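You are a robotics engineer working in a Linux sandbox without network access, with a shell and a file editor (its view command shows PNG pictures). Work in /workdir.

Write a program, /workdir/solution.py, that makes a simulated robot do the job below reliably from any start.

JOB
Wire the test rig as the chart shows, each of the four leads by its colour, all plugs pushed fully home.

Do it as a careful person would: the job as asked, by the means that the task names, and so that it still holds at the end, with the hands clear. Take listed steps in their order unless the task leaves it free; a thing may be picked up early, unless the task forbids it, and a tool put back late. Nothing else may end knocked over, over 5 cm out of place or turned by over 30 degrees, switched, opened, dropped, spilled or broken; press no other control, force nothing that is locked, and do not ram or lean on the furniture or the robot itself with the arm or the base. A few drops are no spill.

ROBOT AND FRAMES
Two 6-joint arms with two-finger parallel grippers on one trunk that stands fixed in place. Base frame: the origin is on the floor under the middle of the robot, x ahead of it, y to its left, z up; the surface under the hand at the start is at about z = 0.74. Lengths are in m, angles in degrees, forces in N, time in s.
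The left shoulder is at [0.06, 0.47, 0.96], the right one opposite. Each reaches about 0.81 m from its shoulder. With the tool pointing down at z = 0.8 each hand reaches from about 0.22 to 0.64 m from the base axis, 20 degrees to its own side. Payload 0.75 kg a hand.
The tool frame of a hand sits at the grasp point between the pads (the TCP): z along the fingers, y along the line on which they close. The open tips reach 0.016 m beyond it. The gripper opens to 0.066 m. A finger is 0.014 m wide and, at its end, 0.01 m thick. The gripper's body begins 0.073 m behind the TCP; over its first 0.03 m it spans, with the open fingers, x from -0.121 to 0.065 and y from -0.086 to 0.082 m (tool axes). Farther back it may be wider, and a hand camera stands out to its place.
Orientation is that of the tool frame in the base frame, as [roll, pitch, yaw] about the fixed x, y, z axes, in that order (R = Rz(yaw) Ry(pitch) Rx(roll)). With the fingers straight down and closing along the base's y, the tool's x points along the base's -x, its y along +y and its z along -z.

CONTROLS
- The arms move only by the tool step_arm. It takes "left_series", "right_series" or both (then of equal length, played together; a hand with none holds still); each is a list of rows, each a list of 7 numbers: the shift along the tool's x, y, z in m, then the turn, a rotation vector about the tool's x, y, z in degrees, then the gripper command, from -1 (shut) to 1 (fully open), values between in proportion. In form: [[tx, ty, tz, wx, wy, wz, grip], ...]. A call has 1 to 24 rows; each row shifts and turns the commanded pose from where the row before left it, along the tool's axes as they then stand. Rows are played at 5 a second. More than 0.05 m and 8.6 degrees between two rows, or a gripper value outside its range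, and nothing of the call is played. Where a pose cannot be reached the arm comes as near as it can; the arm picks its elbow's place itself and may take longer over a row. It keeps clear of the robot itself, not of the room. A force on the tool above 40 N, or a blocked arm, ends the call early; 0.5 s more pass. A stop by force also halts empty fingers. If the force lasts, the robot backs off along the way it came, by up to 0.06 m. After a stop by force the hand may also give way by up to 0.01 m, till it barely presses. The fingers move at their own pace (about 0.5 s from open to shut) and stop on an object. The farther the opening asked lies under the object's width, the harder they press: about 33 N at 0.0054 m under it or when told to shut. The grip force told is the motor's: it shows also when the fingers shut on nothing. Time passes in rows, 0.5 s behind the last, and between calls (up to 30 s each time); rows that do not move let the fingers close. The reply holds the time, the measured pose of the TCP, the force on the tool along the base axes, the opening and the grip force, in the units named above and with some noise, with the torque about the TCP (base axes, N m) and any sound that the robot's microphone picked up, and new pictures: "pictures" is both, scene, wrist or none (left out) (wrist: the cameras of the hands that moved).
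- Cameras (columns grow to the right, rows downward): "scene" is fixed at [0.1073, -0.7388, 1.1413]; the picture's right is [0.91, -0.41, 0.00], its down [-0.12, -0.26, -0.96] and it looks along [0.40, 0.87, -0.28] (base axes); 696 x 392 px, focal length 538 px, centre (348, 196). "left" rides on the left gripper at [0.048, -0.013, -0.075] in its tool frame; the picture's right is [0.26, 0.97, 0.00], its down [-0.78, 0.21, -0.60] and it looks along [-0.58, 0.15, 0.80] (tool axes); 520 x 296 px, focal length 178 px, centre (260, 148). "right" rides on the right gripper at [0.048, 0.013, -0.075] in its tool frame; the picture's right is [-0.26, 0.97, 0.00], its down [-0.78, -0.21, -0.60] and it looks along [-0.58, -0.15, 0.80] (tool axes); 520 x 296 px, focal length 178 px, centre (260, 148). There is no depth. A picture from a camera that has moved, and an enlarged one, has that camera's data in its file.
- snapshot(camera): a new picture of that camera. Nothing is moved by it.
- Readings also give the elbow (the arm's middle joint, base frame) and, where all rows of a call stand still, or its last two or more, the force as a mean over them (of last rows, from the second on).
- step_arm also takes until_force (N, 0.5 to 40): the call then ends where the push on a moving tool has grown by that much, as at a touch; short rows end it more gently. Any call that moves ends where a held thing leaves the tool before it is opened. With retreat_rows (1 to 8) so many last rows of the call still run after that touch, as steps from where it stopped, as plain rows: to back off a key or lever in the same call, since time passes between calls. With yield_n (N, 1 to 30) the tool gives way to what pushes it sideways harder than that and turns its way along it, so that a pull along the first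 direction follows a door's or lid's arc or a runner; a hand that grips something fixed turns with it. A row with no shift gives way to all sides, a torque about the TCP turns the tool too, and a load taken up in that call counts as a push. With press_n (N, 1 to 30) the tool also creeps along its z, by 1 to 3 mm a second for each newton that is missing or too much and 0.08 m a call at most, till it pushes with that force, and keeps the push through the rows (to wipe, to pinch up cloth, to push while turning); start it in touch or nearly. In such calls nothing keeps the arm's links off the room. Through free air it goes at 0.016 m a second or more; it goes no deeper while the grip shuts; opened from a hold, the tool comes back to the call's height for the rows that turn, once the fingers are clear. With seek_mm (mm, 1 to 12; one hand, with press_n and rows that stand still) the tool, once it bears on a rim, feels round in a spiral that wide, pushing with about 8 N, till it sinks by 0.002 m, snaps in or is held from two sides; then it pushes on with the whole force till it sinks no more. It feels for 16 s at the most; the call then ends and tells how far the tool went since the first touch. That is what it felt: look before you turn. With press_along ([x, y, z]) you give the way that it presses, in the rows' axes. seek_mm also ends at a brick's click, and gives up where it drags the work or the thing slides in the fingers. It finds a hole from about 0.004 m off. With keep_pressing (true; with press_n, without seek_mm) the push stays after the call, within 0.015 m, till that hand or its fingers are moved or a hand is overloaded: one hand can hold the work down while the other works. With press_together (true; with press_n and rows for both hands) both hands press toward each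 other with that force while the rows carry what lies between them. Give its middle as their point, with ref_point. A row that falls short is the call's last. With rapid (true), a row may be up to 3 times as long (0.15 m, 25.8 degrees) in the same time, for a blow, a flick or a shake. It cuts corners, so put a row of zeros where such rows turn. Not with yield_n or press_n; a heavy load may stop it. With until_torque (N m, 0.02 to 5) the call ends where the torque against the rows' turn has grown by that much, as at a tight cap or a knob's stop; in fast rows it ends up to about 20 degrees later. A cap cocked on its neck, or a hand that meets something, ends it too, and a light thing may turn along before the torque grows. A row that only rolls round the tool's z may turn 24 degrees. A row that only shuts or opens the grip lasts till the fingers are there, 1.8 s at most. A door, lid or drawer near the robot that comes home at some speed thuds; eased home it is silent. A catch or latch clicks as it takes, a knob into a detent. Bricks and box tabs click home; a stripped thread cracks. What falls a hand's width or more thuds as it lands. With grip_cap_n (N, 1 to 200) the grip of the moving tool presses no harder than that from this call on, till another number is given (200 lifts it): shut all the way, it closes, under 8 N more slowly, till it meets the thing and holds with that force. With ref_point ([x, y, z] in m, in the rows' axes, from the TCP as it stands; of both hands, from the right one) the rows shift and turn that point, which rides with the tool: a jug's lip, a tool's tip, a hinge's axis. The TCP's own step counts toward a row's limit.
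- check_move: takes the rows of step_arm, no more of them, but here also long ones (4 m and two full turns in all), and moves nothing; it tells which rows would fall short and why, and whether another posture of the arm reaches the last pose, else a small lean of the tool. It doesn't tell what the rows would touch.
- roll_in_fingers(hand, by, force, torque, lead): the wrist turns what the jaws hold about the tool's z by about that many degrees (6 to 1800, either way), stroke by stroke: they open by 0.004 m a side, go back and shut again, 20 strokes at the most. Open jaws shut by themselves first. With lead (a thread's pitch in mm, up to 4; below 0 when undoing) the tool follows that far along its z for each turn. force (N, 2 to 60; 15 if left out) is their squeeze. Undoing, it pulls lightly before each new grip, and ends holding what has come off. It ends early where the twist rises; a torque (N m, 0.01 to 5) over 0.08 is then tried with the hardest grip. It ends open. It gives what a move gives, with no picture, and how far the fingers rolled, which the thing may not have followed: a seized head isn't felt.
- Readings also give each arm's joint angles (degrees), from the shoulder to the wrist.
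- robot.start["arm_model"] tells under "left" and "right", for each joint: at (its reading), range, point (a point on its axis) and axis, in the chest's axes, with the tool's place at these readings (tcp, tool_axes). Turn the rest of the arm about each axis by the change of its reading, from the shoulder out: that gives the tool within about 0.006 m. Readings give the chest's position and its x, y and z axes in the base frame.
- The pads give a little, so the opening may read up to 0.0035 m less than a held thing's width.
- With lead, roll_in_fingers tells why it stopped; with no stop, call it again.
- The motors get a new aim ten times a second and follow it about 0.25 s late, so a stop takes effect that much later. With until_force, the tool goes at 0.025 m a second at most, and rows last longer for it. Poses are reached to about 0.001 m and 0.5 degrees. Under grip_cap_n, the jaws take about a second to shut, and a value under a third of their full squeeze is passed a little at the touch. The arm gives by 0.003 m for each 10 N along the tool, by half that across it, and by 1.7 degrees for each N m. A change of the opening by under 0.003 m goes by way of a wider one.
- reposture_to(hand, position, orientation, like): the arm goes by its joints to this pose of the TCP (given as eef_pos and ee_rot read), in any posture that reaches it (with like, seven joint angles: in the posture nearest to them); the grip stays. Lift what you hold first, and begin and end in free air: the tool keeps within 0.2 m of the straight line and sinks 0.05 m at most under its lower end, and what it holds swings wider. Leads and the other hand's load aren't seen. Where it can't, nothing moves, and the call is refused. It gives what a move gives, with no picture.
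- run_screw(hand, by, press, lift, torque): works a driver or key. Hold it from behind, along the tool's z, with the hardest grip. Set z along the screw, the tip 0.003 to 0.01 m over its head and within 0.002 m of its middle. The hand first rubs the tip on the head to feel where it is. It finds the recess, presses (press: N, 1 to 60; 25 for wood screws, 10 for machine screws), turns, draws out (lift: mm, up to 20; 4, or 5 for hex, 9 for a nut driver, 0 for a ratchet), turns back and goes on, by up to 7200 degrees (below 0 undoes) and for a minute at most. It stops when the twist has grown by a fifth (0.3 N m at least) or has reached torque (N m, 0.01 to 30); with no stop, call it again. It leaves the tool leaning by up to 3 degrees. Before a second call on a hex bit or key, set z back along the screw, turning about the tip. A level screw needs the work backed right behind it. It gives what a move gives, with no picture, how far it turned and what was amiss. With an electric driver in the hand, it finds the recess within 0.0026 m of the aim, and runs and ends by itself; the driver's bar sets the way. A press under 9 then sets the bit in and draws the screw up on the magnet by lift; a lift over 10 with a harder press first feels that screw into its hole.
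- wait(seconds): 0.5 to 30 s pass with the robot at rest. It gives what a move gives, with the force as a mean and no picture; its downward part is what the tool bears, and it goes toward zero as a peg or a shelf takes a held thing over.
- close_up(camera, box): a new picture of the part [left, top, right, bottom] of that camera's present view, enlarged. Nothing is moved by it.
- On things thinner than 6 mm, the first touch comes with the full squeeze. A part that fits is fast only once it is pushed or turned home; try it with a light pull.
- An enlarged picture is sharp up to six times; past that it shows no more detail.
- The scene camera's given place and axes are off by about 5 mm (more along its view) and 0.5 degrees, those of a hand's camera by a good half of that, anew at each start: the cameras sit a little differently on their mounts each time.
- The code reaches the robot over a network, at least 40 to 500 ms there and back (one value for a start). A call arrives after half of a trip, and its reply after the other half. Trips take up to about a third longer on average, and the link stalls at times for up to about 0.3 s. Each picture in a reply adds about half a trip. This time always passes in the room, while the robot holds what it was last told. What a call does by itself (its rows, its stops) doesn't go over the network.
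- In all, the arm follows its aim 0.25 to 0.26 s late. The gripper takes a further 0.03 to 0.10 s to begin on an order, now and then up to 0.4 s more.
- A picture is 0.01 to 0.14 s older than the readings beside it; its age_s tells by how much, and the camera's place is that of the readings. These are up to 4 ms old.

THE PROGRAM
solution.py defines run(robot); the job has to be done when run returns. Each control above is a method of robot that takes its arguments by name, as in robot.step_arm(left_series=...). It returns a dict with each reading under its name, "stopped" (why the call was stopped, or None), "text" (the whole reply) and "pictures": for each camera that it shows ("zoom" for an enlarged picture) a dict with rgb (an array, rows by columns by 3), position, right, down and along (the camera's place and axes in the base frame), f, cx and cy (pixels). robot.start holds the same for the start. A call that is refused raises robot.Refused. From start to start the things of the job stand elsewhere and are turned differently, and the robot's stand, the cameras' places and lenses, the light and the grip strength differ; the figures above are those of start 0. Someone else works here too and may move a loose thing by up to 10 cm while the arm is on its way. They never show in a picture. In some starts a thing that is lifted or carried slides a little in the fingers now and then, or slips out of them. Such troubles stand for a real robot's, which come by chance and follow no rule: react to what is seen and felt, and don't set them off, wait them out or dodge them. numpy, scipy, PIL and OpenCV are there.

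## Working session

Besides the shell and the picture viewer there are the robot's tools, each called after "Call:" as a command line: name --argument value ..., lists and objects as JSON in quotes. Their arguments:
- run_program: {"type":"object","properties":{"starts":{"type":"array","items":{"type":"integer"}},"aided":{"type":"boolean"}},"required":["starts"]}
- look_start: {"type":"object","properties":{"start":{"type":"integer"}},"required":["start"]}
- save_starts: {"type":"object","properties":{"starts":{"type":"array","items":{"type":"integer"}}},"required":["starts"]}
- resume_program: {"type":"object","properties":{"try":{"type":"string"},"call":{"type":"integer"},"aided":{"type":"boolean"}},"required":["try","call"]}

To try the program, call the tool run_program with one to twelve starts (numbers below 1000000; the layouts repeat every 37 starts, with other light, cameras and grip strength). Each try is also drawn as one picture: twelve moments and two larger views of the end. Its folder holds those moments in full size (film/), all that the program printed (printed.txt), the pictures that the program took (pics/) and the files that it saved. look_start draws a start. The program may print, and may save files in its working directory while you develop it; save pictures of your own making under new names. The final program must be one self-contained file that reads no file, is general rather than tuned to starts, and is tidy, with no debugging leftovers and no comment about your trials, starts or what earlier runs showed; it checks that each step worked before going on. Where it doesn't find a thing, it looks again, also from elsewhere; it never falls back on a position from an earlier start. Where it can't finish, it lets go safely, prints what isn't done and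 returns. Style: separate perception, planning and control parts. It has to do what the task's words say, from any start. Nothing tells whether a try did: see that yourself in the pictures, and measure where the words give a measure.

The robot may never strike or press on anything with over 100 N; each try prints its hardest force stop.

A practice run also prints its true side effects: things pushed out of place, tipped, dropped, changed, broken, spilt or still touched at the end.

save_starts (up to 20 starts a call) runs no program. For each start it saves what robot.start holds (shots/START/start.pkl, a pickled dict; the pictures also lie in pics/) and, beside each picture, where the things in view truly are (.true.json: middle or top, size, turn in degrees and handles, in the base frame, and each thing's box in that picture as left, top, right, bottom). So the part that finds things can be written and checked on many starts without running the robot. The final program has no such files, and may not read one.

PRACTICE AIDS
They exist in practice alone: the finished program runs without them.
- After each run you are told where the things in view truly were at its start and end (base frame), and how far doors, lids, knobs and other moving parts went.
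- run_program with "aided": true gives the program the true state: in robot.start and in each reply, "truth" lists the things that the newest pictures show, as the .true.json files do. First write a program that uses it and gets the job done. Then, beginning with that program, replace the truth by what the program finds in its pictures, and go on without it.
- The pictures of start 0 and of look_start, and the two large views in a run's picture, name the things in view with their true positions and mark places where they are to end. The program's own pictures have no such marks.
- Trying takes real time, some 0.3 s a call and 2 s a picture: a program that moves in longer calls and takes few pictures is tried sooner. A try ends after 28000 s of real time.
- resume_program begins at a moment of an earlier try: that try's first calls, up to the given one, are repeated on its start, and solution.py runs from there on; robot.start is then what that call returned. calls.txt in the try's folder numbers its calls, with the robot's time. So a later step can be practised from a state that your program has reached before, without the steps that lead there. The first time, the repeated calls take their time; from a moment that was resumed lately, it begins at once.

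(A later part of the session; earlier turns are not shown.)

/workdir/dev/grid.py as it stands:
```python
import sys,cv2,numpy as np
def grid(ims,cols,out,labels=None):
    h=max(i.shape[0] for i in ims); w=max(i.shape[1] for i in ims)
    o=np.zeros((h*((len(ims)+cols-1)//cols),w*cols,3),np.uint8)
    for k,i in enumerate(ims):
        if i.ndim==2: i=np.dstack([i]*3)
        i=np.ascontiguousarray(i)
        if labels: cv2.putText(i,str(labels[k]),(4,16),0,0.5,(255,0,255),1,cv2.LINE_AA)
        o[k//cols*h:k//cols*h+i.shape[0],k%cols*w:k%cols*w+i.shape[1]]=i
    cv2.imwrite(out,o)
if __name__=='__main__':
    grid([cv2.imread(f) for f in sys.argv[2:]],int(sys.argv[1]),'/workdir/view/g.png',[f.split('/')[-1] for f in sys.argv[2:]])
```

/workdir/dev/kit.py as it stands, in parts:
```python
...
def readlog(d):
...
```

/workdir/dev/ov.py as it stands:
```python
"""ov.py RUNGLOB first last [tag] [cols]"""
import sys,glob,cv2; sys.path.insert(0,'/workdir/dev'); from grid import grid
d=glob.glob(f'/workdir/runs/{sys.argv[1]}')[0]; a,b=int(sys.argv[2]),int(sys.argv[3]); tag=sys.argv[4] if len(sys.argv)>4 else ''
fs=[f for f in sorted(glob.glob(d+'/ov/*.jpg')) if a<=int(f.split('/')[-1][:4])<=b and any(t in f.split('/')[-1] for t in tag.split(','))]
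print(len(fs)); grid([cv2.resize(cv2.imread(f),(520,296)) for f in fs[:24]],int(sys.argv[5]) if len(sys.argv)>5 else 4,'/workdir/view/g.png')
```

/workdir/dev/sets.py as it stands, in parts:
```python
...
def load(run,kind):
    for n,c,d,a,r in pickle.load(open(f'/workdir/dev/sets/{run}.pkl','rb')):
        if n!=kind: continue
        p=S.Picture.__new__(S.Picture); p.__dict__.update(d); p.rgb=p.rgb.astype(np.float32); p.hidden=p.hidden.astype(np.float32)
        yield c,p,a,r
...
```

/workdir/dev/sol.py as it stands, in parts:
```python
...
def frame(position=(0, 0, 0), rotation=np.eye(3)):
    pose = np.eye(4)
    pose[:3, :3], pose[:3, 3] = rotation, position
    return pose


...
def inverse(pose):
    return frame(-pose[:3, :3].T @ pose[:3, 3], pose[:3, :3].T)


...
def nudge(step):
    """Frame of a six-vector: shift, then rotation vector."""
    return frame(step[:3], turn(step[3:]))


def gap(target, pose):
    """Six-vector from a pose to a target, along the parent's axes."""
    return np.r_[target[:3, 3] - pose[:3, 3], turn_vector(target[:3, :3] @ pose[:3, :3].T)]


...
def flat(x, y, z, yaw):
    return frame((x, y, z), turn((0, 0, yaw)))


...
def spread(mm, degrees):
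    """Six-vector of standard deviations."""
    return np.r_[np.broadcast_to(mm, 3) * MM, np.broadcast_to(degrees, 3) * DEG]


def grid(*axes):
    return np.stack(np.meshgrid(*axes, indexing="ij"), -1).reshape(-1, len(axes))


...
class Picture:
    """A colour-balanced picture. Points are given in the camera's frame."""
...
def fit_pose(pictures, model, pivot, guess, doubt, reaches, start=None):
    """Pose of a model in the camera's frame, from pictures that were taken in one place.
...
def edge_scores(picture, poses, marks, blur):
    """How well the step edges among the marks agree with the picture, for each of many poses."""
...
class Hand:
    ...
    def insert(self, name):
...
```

View /workdir/view/g.png

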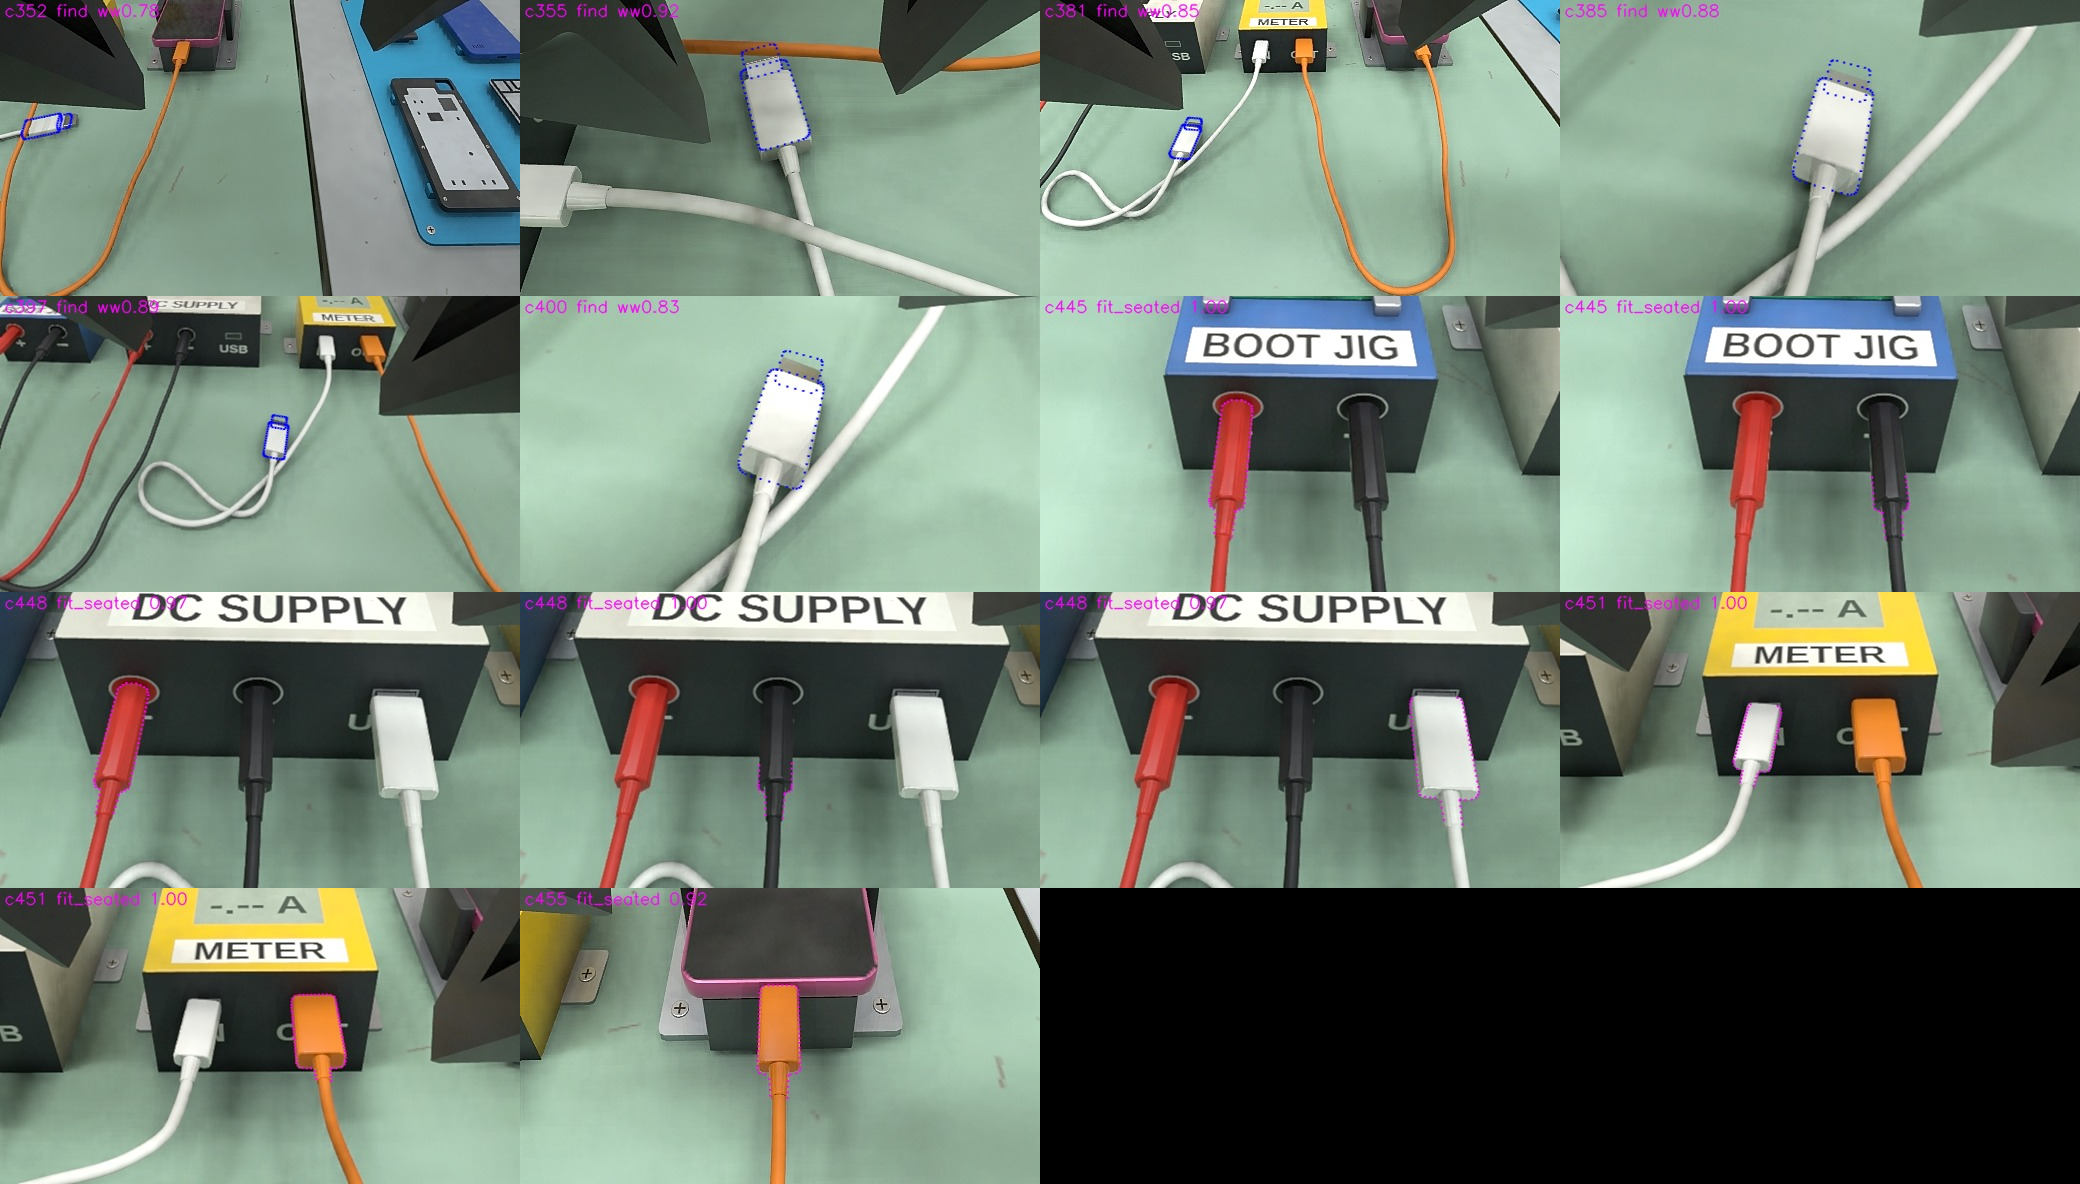

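```bash
cd /workdir; awk '{n=substr($1,2)+0} n>=370 && n<=382' runs/022_start12/trace.txt | cut -c1-190; python dev/ov.py '022_start12' 370 381 locate,fit_seated 4; python dev/ins.py 022 | grep -B0 -E 'False|==' | cut -c1-200
```

```text
c370    l 1 tcp(-30.6,146.0,147.4 y-15 p-18.8 r5) lead [ 1.1 -1.8 -0.3] F [-3.6  3.6  0.5] o66.0 q-14/41  
c370    loc 0.73 366 [ 0.1 -0.5 -0.3  0.3  0.2 -0.2]
c370 = look_down -> True
c371    fit_seated 1.00 129
c371    fit_seated 1.00 52
c371 = gaps -> {'BOOT JIG +': 0.4, 'BOOT JIG -': 0.2}
c371 > look_down left 0.0450 0.0000 0.1500
c372    l 5 tcp(-28.8,1.9,145.4 y-15 p-18.9 r6) lead [-1.5 -2.7  0.5] F [-3.9  3.8  0.1] o66.0 q-16/54  
c373    l 1 tcp(-28.1,1.3,145.2 y-15 p-18.9 r6) lead [-1.5 -0.9 -2.7] F [-4.   5.1  0.3] o66.0 q-16/54  
c373    loc 0.70 461 [ 0.9  0.  -0.  -0.2  0.   0. ]
c373 = look_down -> True
c374    fit_seated 0.98 127
c374    fit_seated 1.00 51
c374    fit_seated 0.97 117
c374 = gaps -> {'DC SUPPLY +': 0.5, 'DC SUPPLY -': -0.0, 'DC SUPPLY USB': -0.1}
c374 > look_down left 0.0450 -0.1460 0.1500
c375    l 5 tcp(-49.0,-146.4,149.6 y-15 p-19.5 r5) lead [-3.3 -0.3 -6.5] F [-2.6  3.7 -0.1] o66.0 q-15/85  
c376    l 1 tcp(-49.5,-147.7,166.5 y-15 p-20.4 r4) lead [ -2.2   0.7 -24.6] F [-3.2  7.3  3.4] o66.0 q-15/86  
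c376    loc 0.08 47 [ 0.1  0.   0.1  0.2 -0.1  0. ]
c376    loc 0.13 88 [-4.3  0.1  1.6  0.3  2.7  1.5]
c376 = look_down -> False
c377    fit_seated 0.00 0
c377    fit_seated 0.12 16
c377 = gaps -> {'METER IN': None, 'METER OUT': None}
c378    l 16 tcp(-184.7,320.8,261.2 y0 p-0.9 r-1) lead [-0.2  2.4  3.6] F [4.  0.3 0.8] o66.0 q3/74  
c378 > look_down right 0.0450 -0.2750 0.1500
c379    r 9 tcp(-30.7,-277.7,152.4 y15 p-19.4 r-5) lead [ 1.9  4.9 -3.6] F [-3.9 -4.1  0.3] o65.8 q-16/52  
c380    r 1 tcp(-29.7,-276.8,152.4 y15 p-19.4 r-5) lead [ 0.2  2.2 -3.8] F [-4.7 -3.7  1. ] o65.8 q-16/52  
c380    loc 0.70 247 [ 1.  -0.1 -0.7 -0.  -0.3  0. ]
c380 = look_down -> True
c381    fit_seated 1.00 118
c381 = gaps -> {'PHONE PORT': 0.3}
c381 > reseat . METER IN 0.0000
c382    r 6 tcp(-32.2,-130.5,92.2 y1 p-24.9 r-1) lead [-1.2  3.1 -3. ] F [-4.9 -7.6  0.3] o32.0 q-23/61  
13
== 022_start0
c49 r PORT [0. 0.] n12 0.8,-274.1,37.8 y-0 p-0.0 r-0 [-16.9 -3.1 6. ] | 1.5,-273.2,35.7 False (-11.1,-0.3,22.1
--
== 022_start12
--
== 022_start17
--
== 022_start18
--
== 022_start19
--
== 022_start2
--
== 022_start21
--
== 022_start24
--
c96 l JIG + [0. 0.] n9 0.2,165.2,36.8 y0 p0.5 r0 [-13.7 5.7 3.6] | 0.9,164.5,35.1 False (-13.0,0.1,18.9
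--
c385 r OUT [0. 0.] n8 0.0,-165.6,38.1 y0 p0.2 r-0 [-16.9 -12.5 7.9] | 0.6,-165.7,38.7 False (-11.8,-0.4,20.3
--
== 022_start32
--
c349 r PORT [0. 0.] n15 2.9,-273.7,37.8 y0 p-0.1 r-0 [1.1 7. 7.9] | 7.2,-273.2,30.3 8.8,-273.5,29.3 10.9,-273.6,22.6 False (-9.7,-0.3,21.9
--
== 022_start4
--
== 022_start7
--
== 022_start9
--
c142 l JIG - [0. 0.] n7 0.7,125.6,37.8 y1 p0.2 r0 [-13.2 4.9 4.2] | 1.3,123.9,33.5 False (-13.5,0.2,21.4
```

View /workdir/view/g.png

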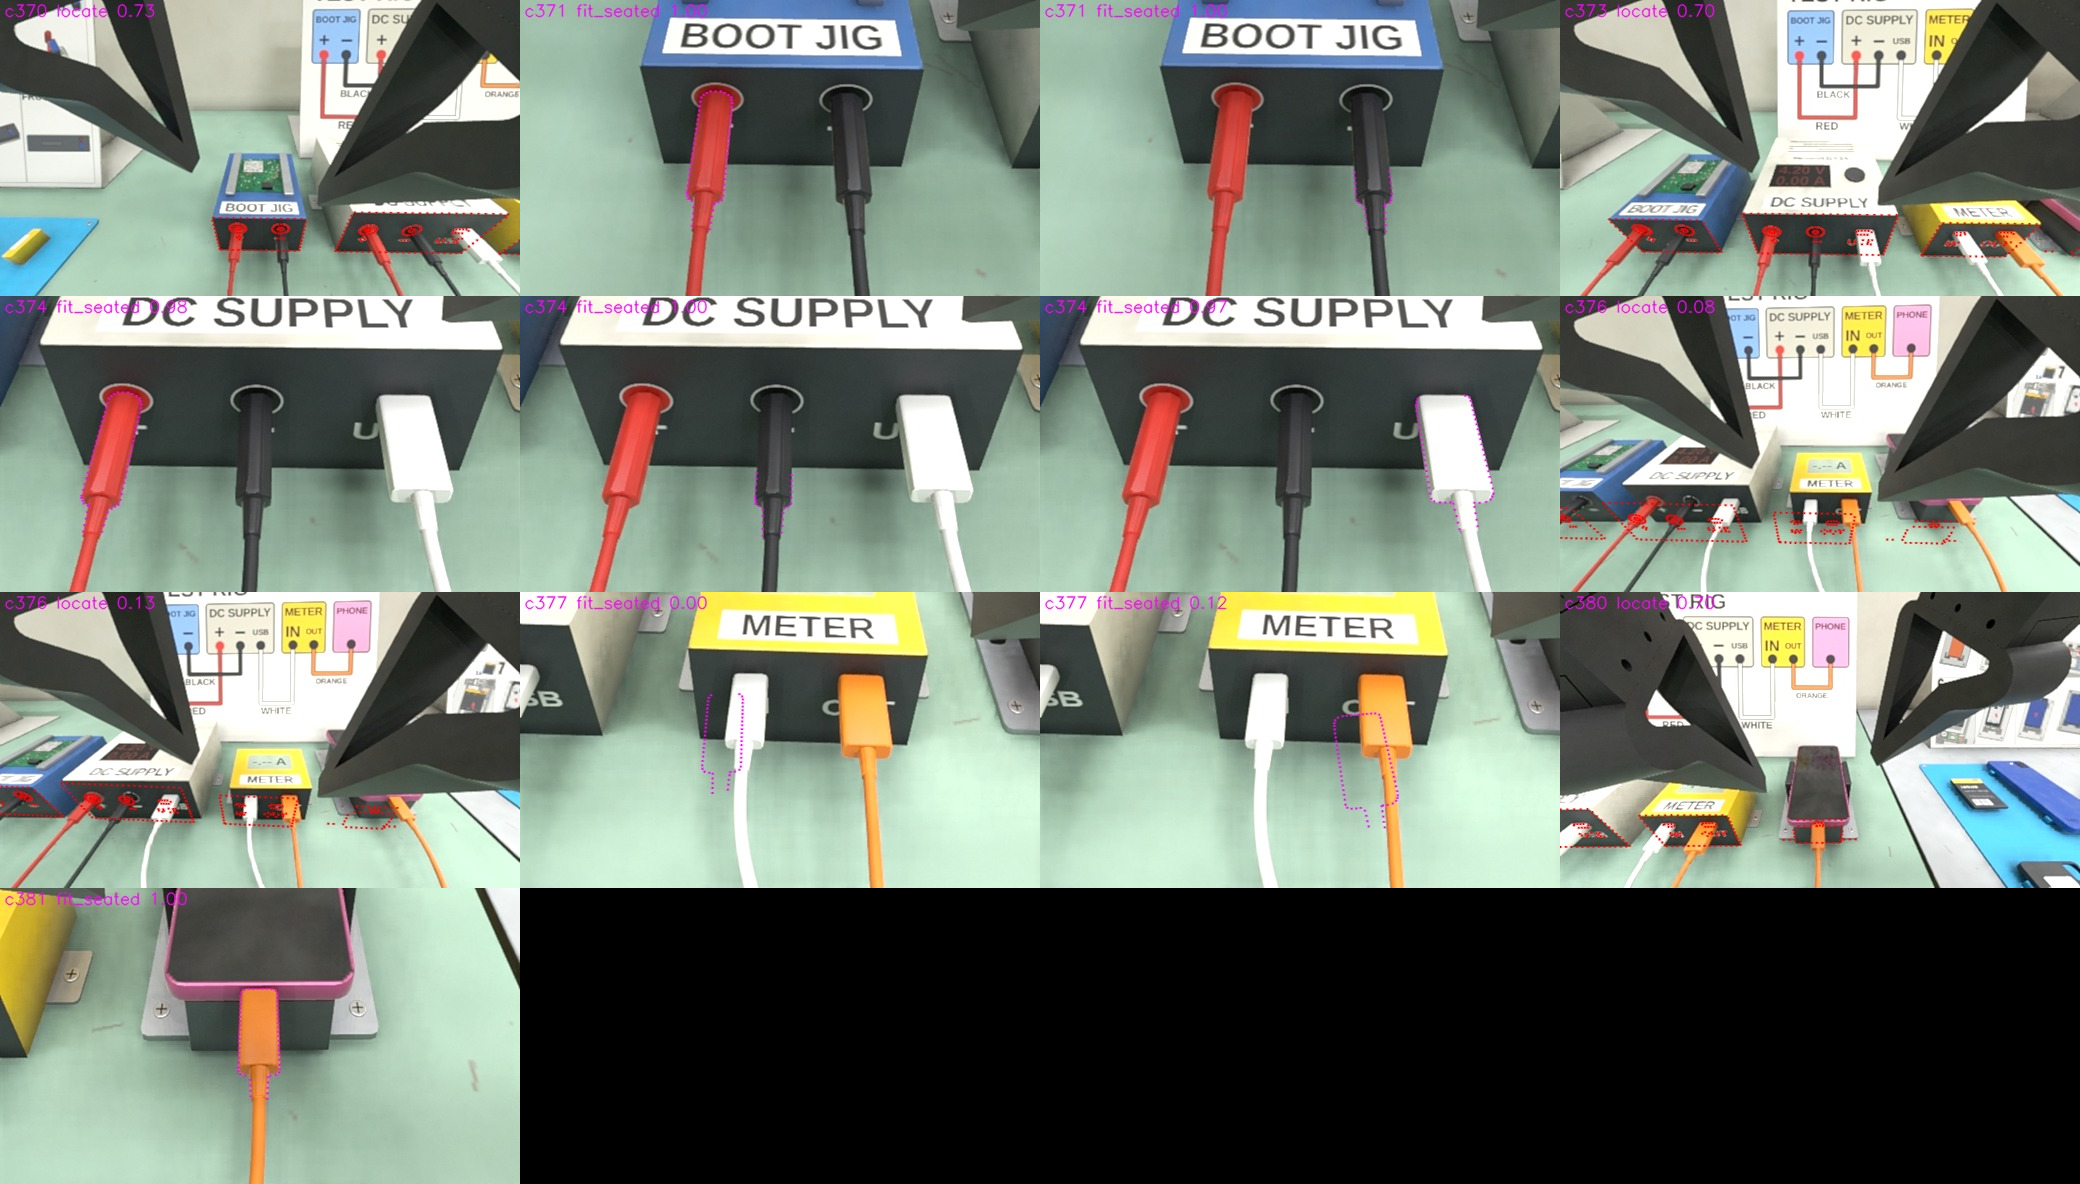

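```bash
cd /workdir; python - <<'E'
import sys; sys.path.insert(0,'dev'); import kit
L=kit.readlog('runs/022_start12')
for i in (374,375,376,377,378):
    n,k,r=L[i]; print(i,n,{a:(b if a!='left_series' else len(b)) for a,b in k.items()}); print(r['text'][:900]); print([(c,p.get('age_s'),p['position']) for c,p in r['pictures'].items()])
E
grep -h ' loc 0\.[0-5]' runs/02[12]_*/trace.txt | wc -l; grep ' loc 0\.[0-5]' runs/02[12]_*/trace.txt | cut -c1-100
```

```text
374 close_up {'camera': 'left', 'box': [177, 0, 350, 99]}
2.99 times; it has an f, cx and cy of its own
[('zoom', 0.042, array([0.3993, 0.1091, 0.9378]))]
375 step_arm {'left_series': 5, 'pictures': 'none'}
t: 405.3
left_eef_pos: [0.4502, -0.0407, 0.8895]
left_ee_rot: [178.1, 20.5, 166.0]
left_contact_force: [-2.6, 3.7, -0.1]
left_torque: [-0.08, -0.07, -0.03]
left_gripper_width: 0.066
left_gripper_force: 0.1
left_joint angles: [57.2, 65.5, 0.0, 15.7, -15.2, 85.1, 43.0]
left_elbow: [0.2221, 0.2182, 1.0285]
right_eef_pos: [0.3243, -0.4102, 1.0003]
right_ee_rot: [178.1, -0.2, 179.3]
right_contact_force: [3.6, 0.7, -0.6]
right_torque: [-0.02, -0.08, -0.01]
right_gripper_width: 0.0249
right_gripper_force: 0.0
right_joint angles: [11.5, -15.3, 0.0, 118.0, 2.0, 77.2, 11.6]
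right_elbow: [0.0409, -0.4751, 1.2657]
left joints allow a turn about the tool's z of: [210.0, -130.0]
chest position: [0.0002, 0.0, 0.9595]
chest axes: [[1.0, 0.0, 0.0], [0.0, 1.0, 0.0], [0.0, 0.0, 1.0]]
[]
376 step_arm {'left_series': 1, 'pictures': 'wrist'}
t: 406.1
left_eef_pos: [0.4502, -0.0399, 0.9059]
left_ee_rot: [179.1, 21.2, 166.3]
left_contact_force: [-3.2, 7.3, 3.4]
left_mean force: [-3.81, 6.47, 2.3]
left_torque: [-0.12, -0.1, -0.03]
left_gripper_width: 0.066
left_gripper_force: 0.0
left_joint angles: [57.3, 64.3, 0.0, 15.0, -15.2, 85.8, 43.0]
left_elbow: [0.2205, 0.2205, 1.038]
right_eef_pos: [0.3242, -0.4102, 1.0003]
right_ee_rot: [178.1, -0.2, 179.3]
right_contact_force: [2.2, 0.5, -0.3]
right_mean force: [3.29, 0.6, -0.07]
right_torque: [0.02, -0.03, 0.01]
right_gripper_width: 0.0249
right_gripper_force: 0.1
right_joint angles: [11.5, -15.3, 0.0, 118.0, 2.0, 77.2, 11.6]
right_elbow: [0.041, -0.4715, 1.2634]
left joints allow a turn about the tool's z of: [210.0, -130.0]
chest position: [0.0002, 0.0, 0.9595]
chest axes: [[1.0, 0.0, 0.0], [0.0, 1.0, 0.0], [0.0, 0.0, 1.0]]
[('left', 0.032, array([ 0.3769, -0.0377,  0.9572]))]
377 close_up {'camera': 'left', 'box': [180, 7, 353, 106]}
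2.99 times; it has an f, cx and cy of its own
[('zoom', 0.017, array([ 0.3772, -0.0375,  0.9585]))]
378 step_arm {'left_series': 16, 'pictures': 'none'}
t: 410.4
left_eef_pos: [0.3184, 0.4304, 0.9982]
left_ee_rot: [-176.7, 3.3, -177.9]
left_contact_force: [4.0, 0.3, 0.8]
left_torque: [-0.01, -0.17, 0.03]
left_gripper_width: 0.066
left_gripper_force: 0.1
left_joint angles: [6.6, -19.5, 0.0, 122.0, 2.9, 73.8, 7.9]
left_elbow: [0.0149, 0.4735, 1.2652]
right_eef_pos: [0.3239, -0.4103, 1.0005]
right_ee_rot: [177.9, -0.3, 179.4]
right_contact_force: [2.8, 0.3, -0.7]
right_torque: [0.0, -0.08, -0.02]
right_gripper_width: 0.0249
right_gripper_force: 0.0
right_joint angles: [11.4, -15.4, 0.0, 118.0, 2.0, 77.3, 11.6]
right_elbow: [0.041, -0.4715, 1.2634]
left joints allow a turn about the tool's z of: [180.0, -160.0]
chest position: [0.0002, 0.0, 0.9595]
chest axes: [[1.0, 0.0, 0.0], [0.0, 1.0, 0.0], [0.0, 0.0, 1.0]]
[]
19
runs/021_start16/trace.txt:c57    loc 0.14 23 [-1.1 -0.7 -1.1  0.2  0.1 -0.1]
runs/021_start8/trace.txt:c3    loc 0.58 195 [-0.5 -5.4 -1.5 -0.1 -0.6  0.4]
runs/021_start8/trace.txt:c13    loc 0.28 42 [-6.1  0.7 -1.7  0.2 -0.1  0.7]
runs/021_start8/trace.txt:c368    loc 0.59 156 [ 0.1  0.4  0.3  0.1 -0.1 -0.1]
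runs/021_start8/trace.txt:c418    loc 0.59 324 [ 1.3 -0.6  0.3 -0.   0.2 -0.1]
runs/022_start12/trace.txt:c13    loc 0.47 65 [-1.1  1.9 -1.4 -0.5  0.1 -0.3]
runs/022_start12/trace.txt:c62    loc 0.28 33 [ 0.1 -3.2  0.6  0.1  0.4 -0.2]
runs/022_start12/trace.txt:c376    loc 0.08 47 [ 0.1  0.   0.1  0.2 -0.1  0. ]
runs/022_start12/trace.txt:c376    loc 0.13 88 [-4.3  0.1  1.6  0.3  2.7  1.5]
runs/022_start12/trace.txt:c421    loc 0.11 66 [-0.2  0.4  0.2  0.2  0.2 -0.2]
runs/022_start12/trace.txt:c421    loc 0.09 60 [-2.5 -0.8  0.3 -1.1  2.   2.3]
runs/022_start18/trace.txt:c3    loc 0.57 194 [ -5.3 -10.    1.6  -1.3  -0.6  -1.4]
runs/022_start19/trace.txt:c65    loc 0.28 48 [-1.2 -0.  -0.7  0.1  0.1 -0.3]
runs/022_start19/trace.txt:c389    loc 0.58 333 [-0.2 -0.5 -0.3 -0.2 -0.1 -0.1]
runs/022_start2/trace.txt:c3    loc 0.52 167 [ 2.3 -3.   4.4  0.7 -2.2 -3.3]
runs/022_start24/trace.txt:c13    loc 0.52 36 [-6.4  2.2 -6.8 -0.7 -0.2 -0.2]
runs/022_start24/trace.txt:c13    loc 0.59 44 [-5.2 11.1 -3.2 -1.   0.8 -0.5]
runs/022_start24/trace.txt:c30    loc 0.52 85 [-6.1  1.  -5.1 -0.3 -0.3 -0.1]
runs/022_start7/trace.txt:c234    loc 0.56 89 [-0.   0.1 -0.3 -0.1 -0.1 -0. ]
```

```bash
cd /workdir; awk '{n=substr($1,2)+0} n>=419 && n<=423' runs/022_start12/trace.txt | cut -c1-190; python - <<'E'
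import sys; sys.path.insert(0,'dev'); import kit, sol as S, numpy as np
L=kit.readlog('runs/022_start12')
rig=S.flat(0.505,0.11,0.74,0)
for i in (373,376,421):
    p=S.Picture(L[i][2]['pictures']['left']); guess=S.inverse(p.given_pose)@rig
    piv=guess@S.frame((S.inverse(rig)@p.given_pose)[:3,3])
    st=S.grid(*[np.arange(-30,31,10)*1e-3]*3,*[np.arange(-9,9.1,3)*S.DEG]*3)
    poses=np.array([piv@S.nudge(v)@S.inverse(piv)@guess for v in st[::3]])
    s=poses[S.edge_scores(p,poses,S.RIG_MARKS,2.5).argmax()]
    f=S.fit_pose([p],lambda *_:S.RIG_MARKS,piv,guess,S.spread(30,10),(0.05,0.04,0.03,0.02,0.012,0.007,0.004),s)
    print(i,f.share,f.count,S.gap(S.inverse(f.pose),S.inverse(guess))*np.r_[[1e3]*3,[57.3]*3], L[i][2]['left_joint angles'])
E
```

```text
c419    fit_seated 0.95 124
c419    fit_seated 1.00 51
c419    fit_seated 0.97 117
c419 = gaps -> {'DC SUPPLY +': 0.4, 'DC SUPPLY -': -0.1, 'DC SUPPLY USB': -0.2}
c419 > look_down left 0.0450 -0.1460 0.1500
c420    l 5 tcp(-50.5,-147.7,148.3 y-15 p-19.5 r5) lead [-1.8  0.9 -5.1] F [-2.6  5.3 -0.4] o66.0 q-15/84  
c421    l 1 tcp(-50.5,-148.8,172.0 y-15 p-20.6 r4) lead [ -2.1   1.1 -31. ] F [-5.3  9.1  3.6] o66.0 q-15/85  
c421    loc 0.11 66 [-0.2  0.4  0.2  0.2  0.2 -0.2]
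c421    loc 0.09 60 [-2.5 -0.8  0.3 -1.1  2.   2.3]
c421 = look_down -> False
c422    fit_seated 0.00 0
c422    fit_seated 0.02 3
c422 = gaps -> {'METER IN': None, 'METER OUT': None}
c423    l 16 tcp(-183.5,321.1,263.7 y-0 p-0.8 r-1) lead [-1.4  2.1  1.2] F [ 4.2 -0.3  1.1] o66.0 q3/74  
c423 > look_down right 0.0450 -0.2750 0.1500
373 0.39759036144578314 264 [ 5.2946  0.2696  1.1531  3.8646 -0.6675 -0.684 ] [45.9, 32.9, 0.0, 78.2, -16.0, 54.1, 41.3]
376 0.6553846153846153 426 [  6.9207   7.9856 -18.2512   5.1867   2.1195   0.1969] [57.3, 64.3, 0.0, 15.0, -15.2, 85.8, 43.0]
421 0.6220238095238095 418 [  5.418    9.7551 -26.8223   6.6186   2.9447   0.2287] [57.4, 63.3, 0.0, 15.9, -15.1, 85.4, 43.3]
```

```bash
cd /workdir; cat > dev/t12.py <<'E'
import sys,glob,pickle; import numpy as np
from collections import defaultdict
B=defaultdict(list)
for d in sorted(glob.glob(f'/workdir/runs/{sys.argv[1]}*')):
    f=open(d+'/log.pkl','rb'); prev=None; i=-1
    while True:
        try: n,k,r=pickle.load(f)
        except EOFError: break
        i+=1
        if 'left_eef_pos' not in r: continue
        for h in('left','right'):
            rows=k.get(h+'_series')
            if rows and len(rows)==1 and np.abs(rows[0][:6]).max()<1e-9 and k.get('pictures')=='wrist':
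                dp=(np.array(r[h+'_eef_pos'])-prev[h+'_eef_pos'])*1e3; q=r[h+'_joint angles']
                B[min(int(q[3]//10),6)].append(np.linalg.norm(dp))
                if np.linalg.norm(dp)>4: print(d[-11:],i,h,dp.round(1),q)
        prev=r
for b in sorted(B): print(b*10,len(B[b]),np.percentile(B[b],[50,90,100]).round(1))
E
python dev/t12.py '02[12]'
```

```text
/021_start8 368 left [-2.6  2.7  1.6] [54.5, -19.2, 0.0, 135.7, -21.2, 51.8, 53.7]
022_start12 376 left [ 0.   0.8 16.4] [57.3, 64.3, 0.0, 15.0, -15.2, 85.8, 43.0]
022_start12 421 left [-0.2 -0.5 23.4] [57.4, 63.3, 0.0, 15.9, -15.1, 85.4, 43.3]
/022_start2 73 left [ 0.4  3.8 -1.6] [30.5, 24.0, 0.0, 112.7, -20.9, 30.0, 52.9]
/022_start9 450 left [-0.6  3.9 -5. ] [57.7, 64.8, 0.0, 19.7, -16.1, 88.2, 42.6]
/022_start9 498 left [-2.2  1.1 -5.4] [57.5, 66.7, 0.0, 13.7, -16.0, 91.1, 41.8]
10 16 [ 2.2 11.4 23.4]
20 5 [1.2 3.1 3.8]
30 11 [0.4 0.7 2.6]
40 24 [1.  2.2 3.3]
50 51 [0.5 2.1 3.1]
60 695 [0.8 2.5 4.1]
```

```bash
cd /workdir; cp -r dev/src dev/src_022; cp dev/sol.py dev/sol_022.py; cat dev/dump.py dev/sets.py; ls dev/sets | head; du -sh runs dev; df -h /workdir | tail -1
```

```text
"""dump.py RUN : replay a run with its own solution and keep what the detectors were given"""
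import sys,pickle,types,glob; sys.path.insert(0,'/workdir/dev')
import kit, numpy as np, cv2
run=sys.argv[1]; src=open(glob.glob(f'/workdir/runs/{run}')[0]+'/solution.py').read().split('import sys as _sys')[0]
S=types.ModuleType('S'); exec(src,S.__dict__)
R=kit.Replay(None,run,10**6); R.N=len(R.log)-1; out=[]
def pack(p): return dict(rgb=p.rgb.astype(np.float16),hidden=p.hidden.astype(np.uint8),focal=p.focal,centre=p.centre,size=p.size)
def hook(n):
    f=getattr(S,n)
    def g(p,*a):
        r=f(p,*a); args=[x for x in a if not isinstance(x,dict)]
        out.append((n,R.i,pack(p),args,[tuple(q) for q in r] if n=='find_plugs' else tuple(r) if n=='fit_held' else r)); return r
    setattr(S,n,g)
for n in('find_plugs','fit_held','fit_seated'): hook(n)
try: S.run(R)
except SystemExit: pass
pickle.dump(out,open(f'/workdir/dev/sets/{run}.pkl','wb')); print(len(out))
import sys,pickle; sys.path.insert(0,'/workdir/dev')
import numpy as np, cv2, build; build.build(); import sol as S
from grid import grid
np.set_printoptions(precision=1,suppress=True,linewidth=200)
def load(run,kind):
    for n,c,d,a,r in pickle.load(open(f'/workdir/dev/sets/{run}.pkl','rb')):
        if n!=kind: continue
        p=S.Picture.__new__(S.Picture); p.__dict__.update(d); p.rgb=p.rgb.astype(np.float32); p.hidden=p.hidden.astype(np.float32)
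        yield c,p,a,r
def draw(p,items,tag):
    a=(255*(p.rgb.clip(0,255)/255)**.8).astype(np.uint8)[:,:,::-1].copy()
    for pose,pts,col in items:
        for u in p.project(S.carry(pose,pts)):
            if np.abs(u).max()<5000: cv2.circle(a,tuple(np.round((u-.5)*8).astype(int).tolist()),4,col,-1,cv2.LINE_AA,3)
    a=np.ascontiguousarray(a[::-1,::-1]); cv2.putText(a,tag,(4,16),0,.55,(255,0,255),1,cv2.LINE_AA); return cv2.resize(a,(520,296))
def outl(p,g,q): return (g@q.pose,S.joined([S.silhouette_marks(p,g@q.pose,s,S.ANY,pitch=2) for s in S.PLUG_SOLIDS[q.kind][:2]]).point,(255,0,0))
def fp(q): M=q.pose; return f'{q.colour[0]}{q.kind[0]}({M[0,3]*1e3:.1f},{M[1,3]*1e3:.1f},{S.heading(M)*57.3:.0f})s{q.score:.2f}'
018_start0.pkl
018_start2.pkl
1.6G	runs
354M	dev
/dev/vda        252G  3.7G   78G   5% /
```

```bash
cd /workdir; sed -i 's/args=\[x for x in a if not isinstance(x,dict)\]/args=[tuple(x) if isinstance(x,tuple) else x for x in a if not isinstance(x,dict)]/; s/for n in(.find_plugs.,.fit_held.,.fit_seated.): hook(n)/hook("find_plugs")/' dev/dump.py; (for s in 7 2 9 17 32 24 12 0 4 18 19 21; do echo 022_start$s; done | OMP_NUM_THREADS=1 xargs -P2 -n1 python dev/dump.py > /tmp/dump.log 2>&1 &) ; sleep 1; echo started
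```

```text
started
```

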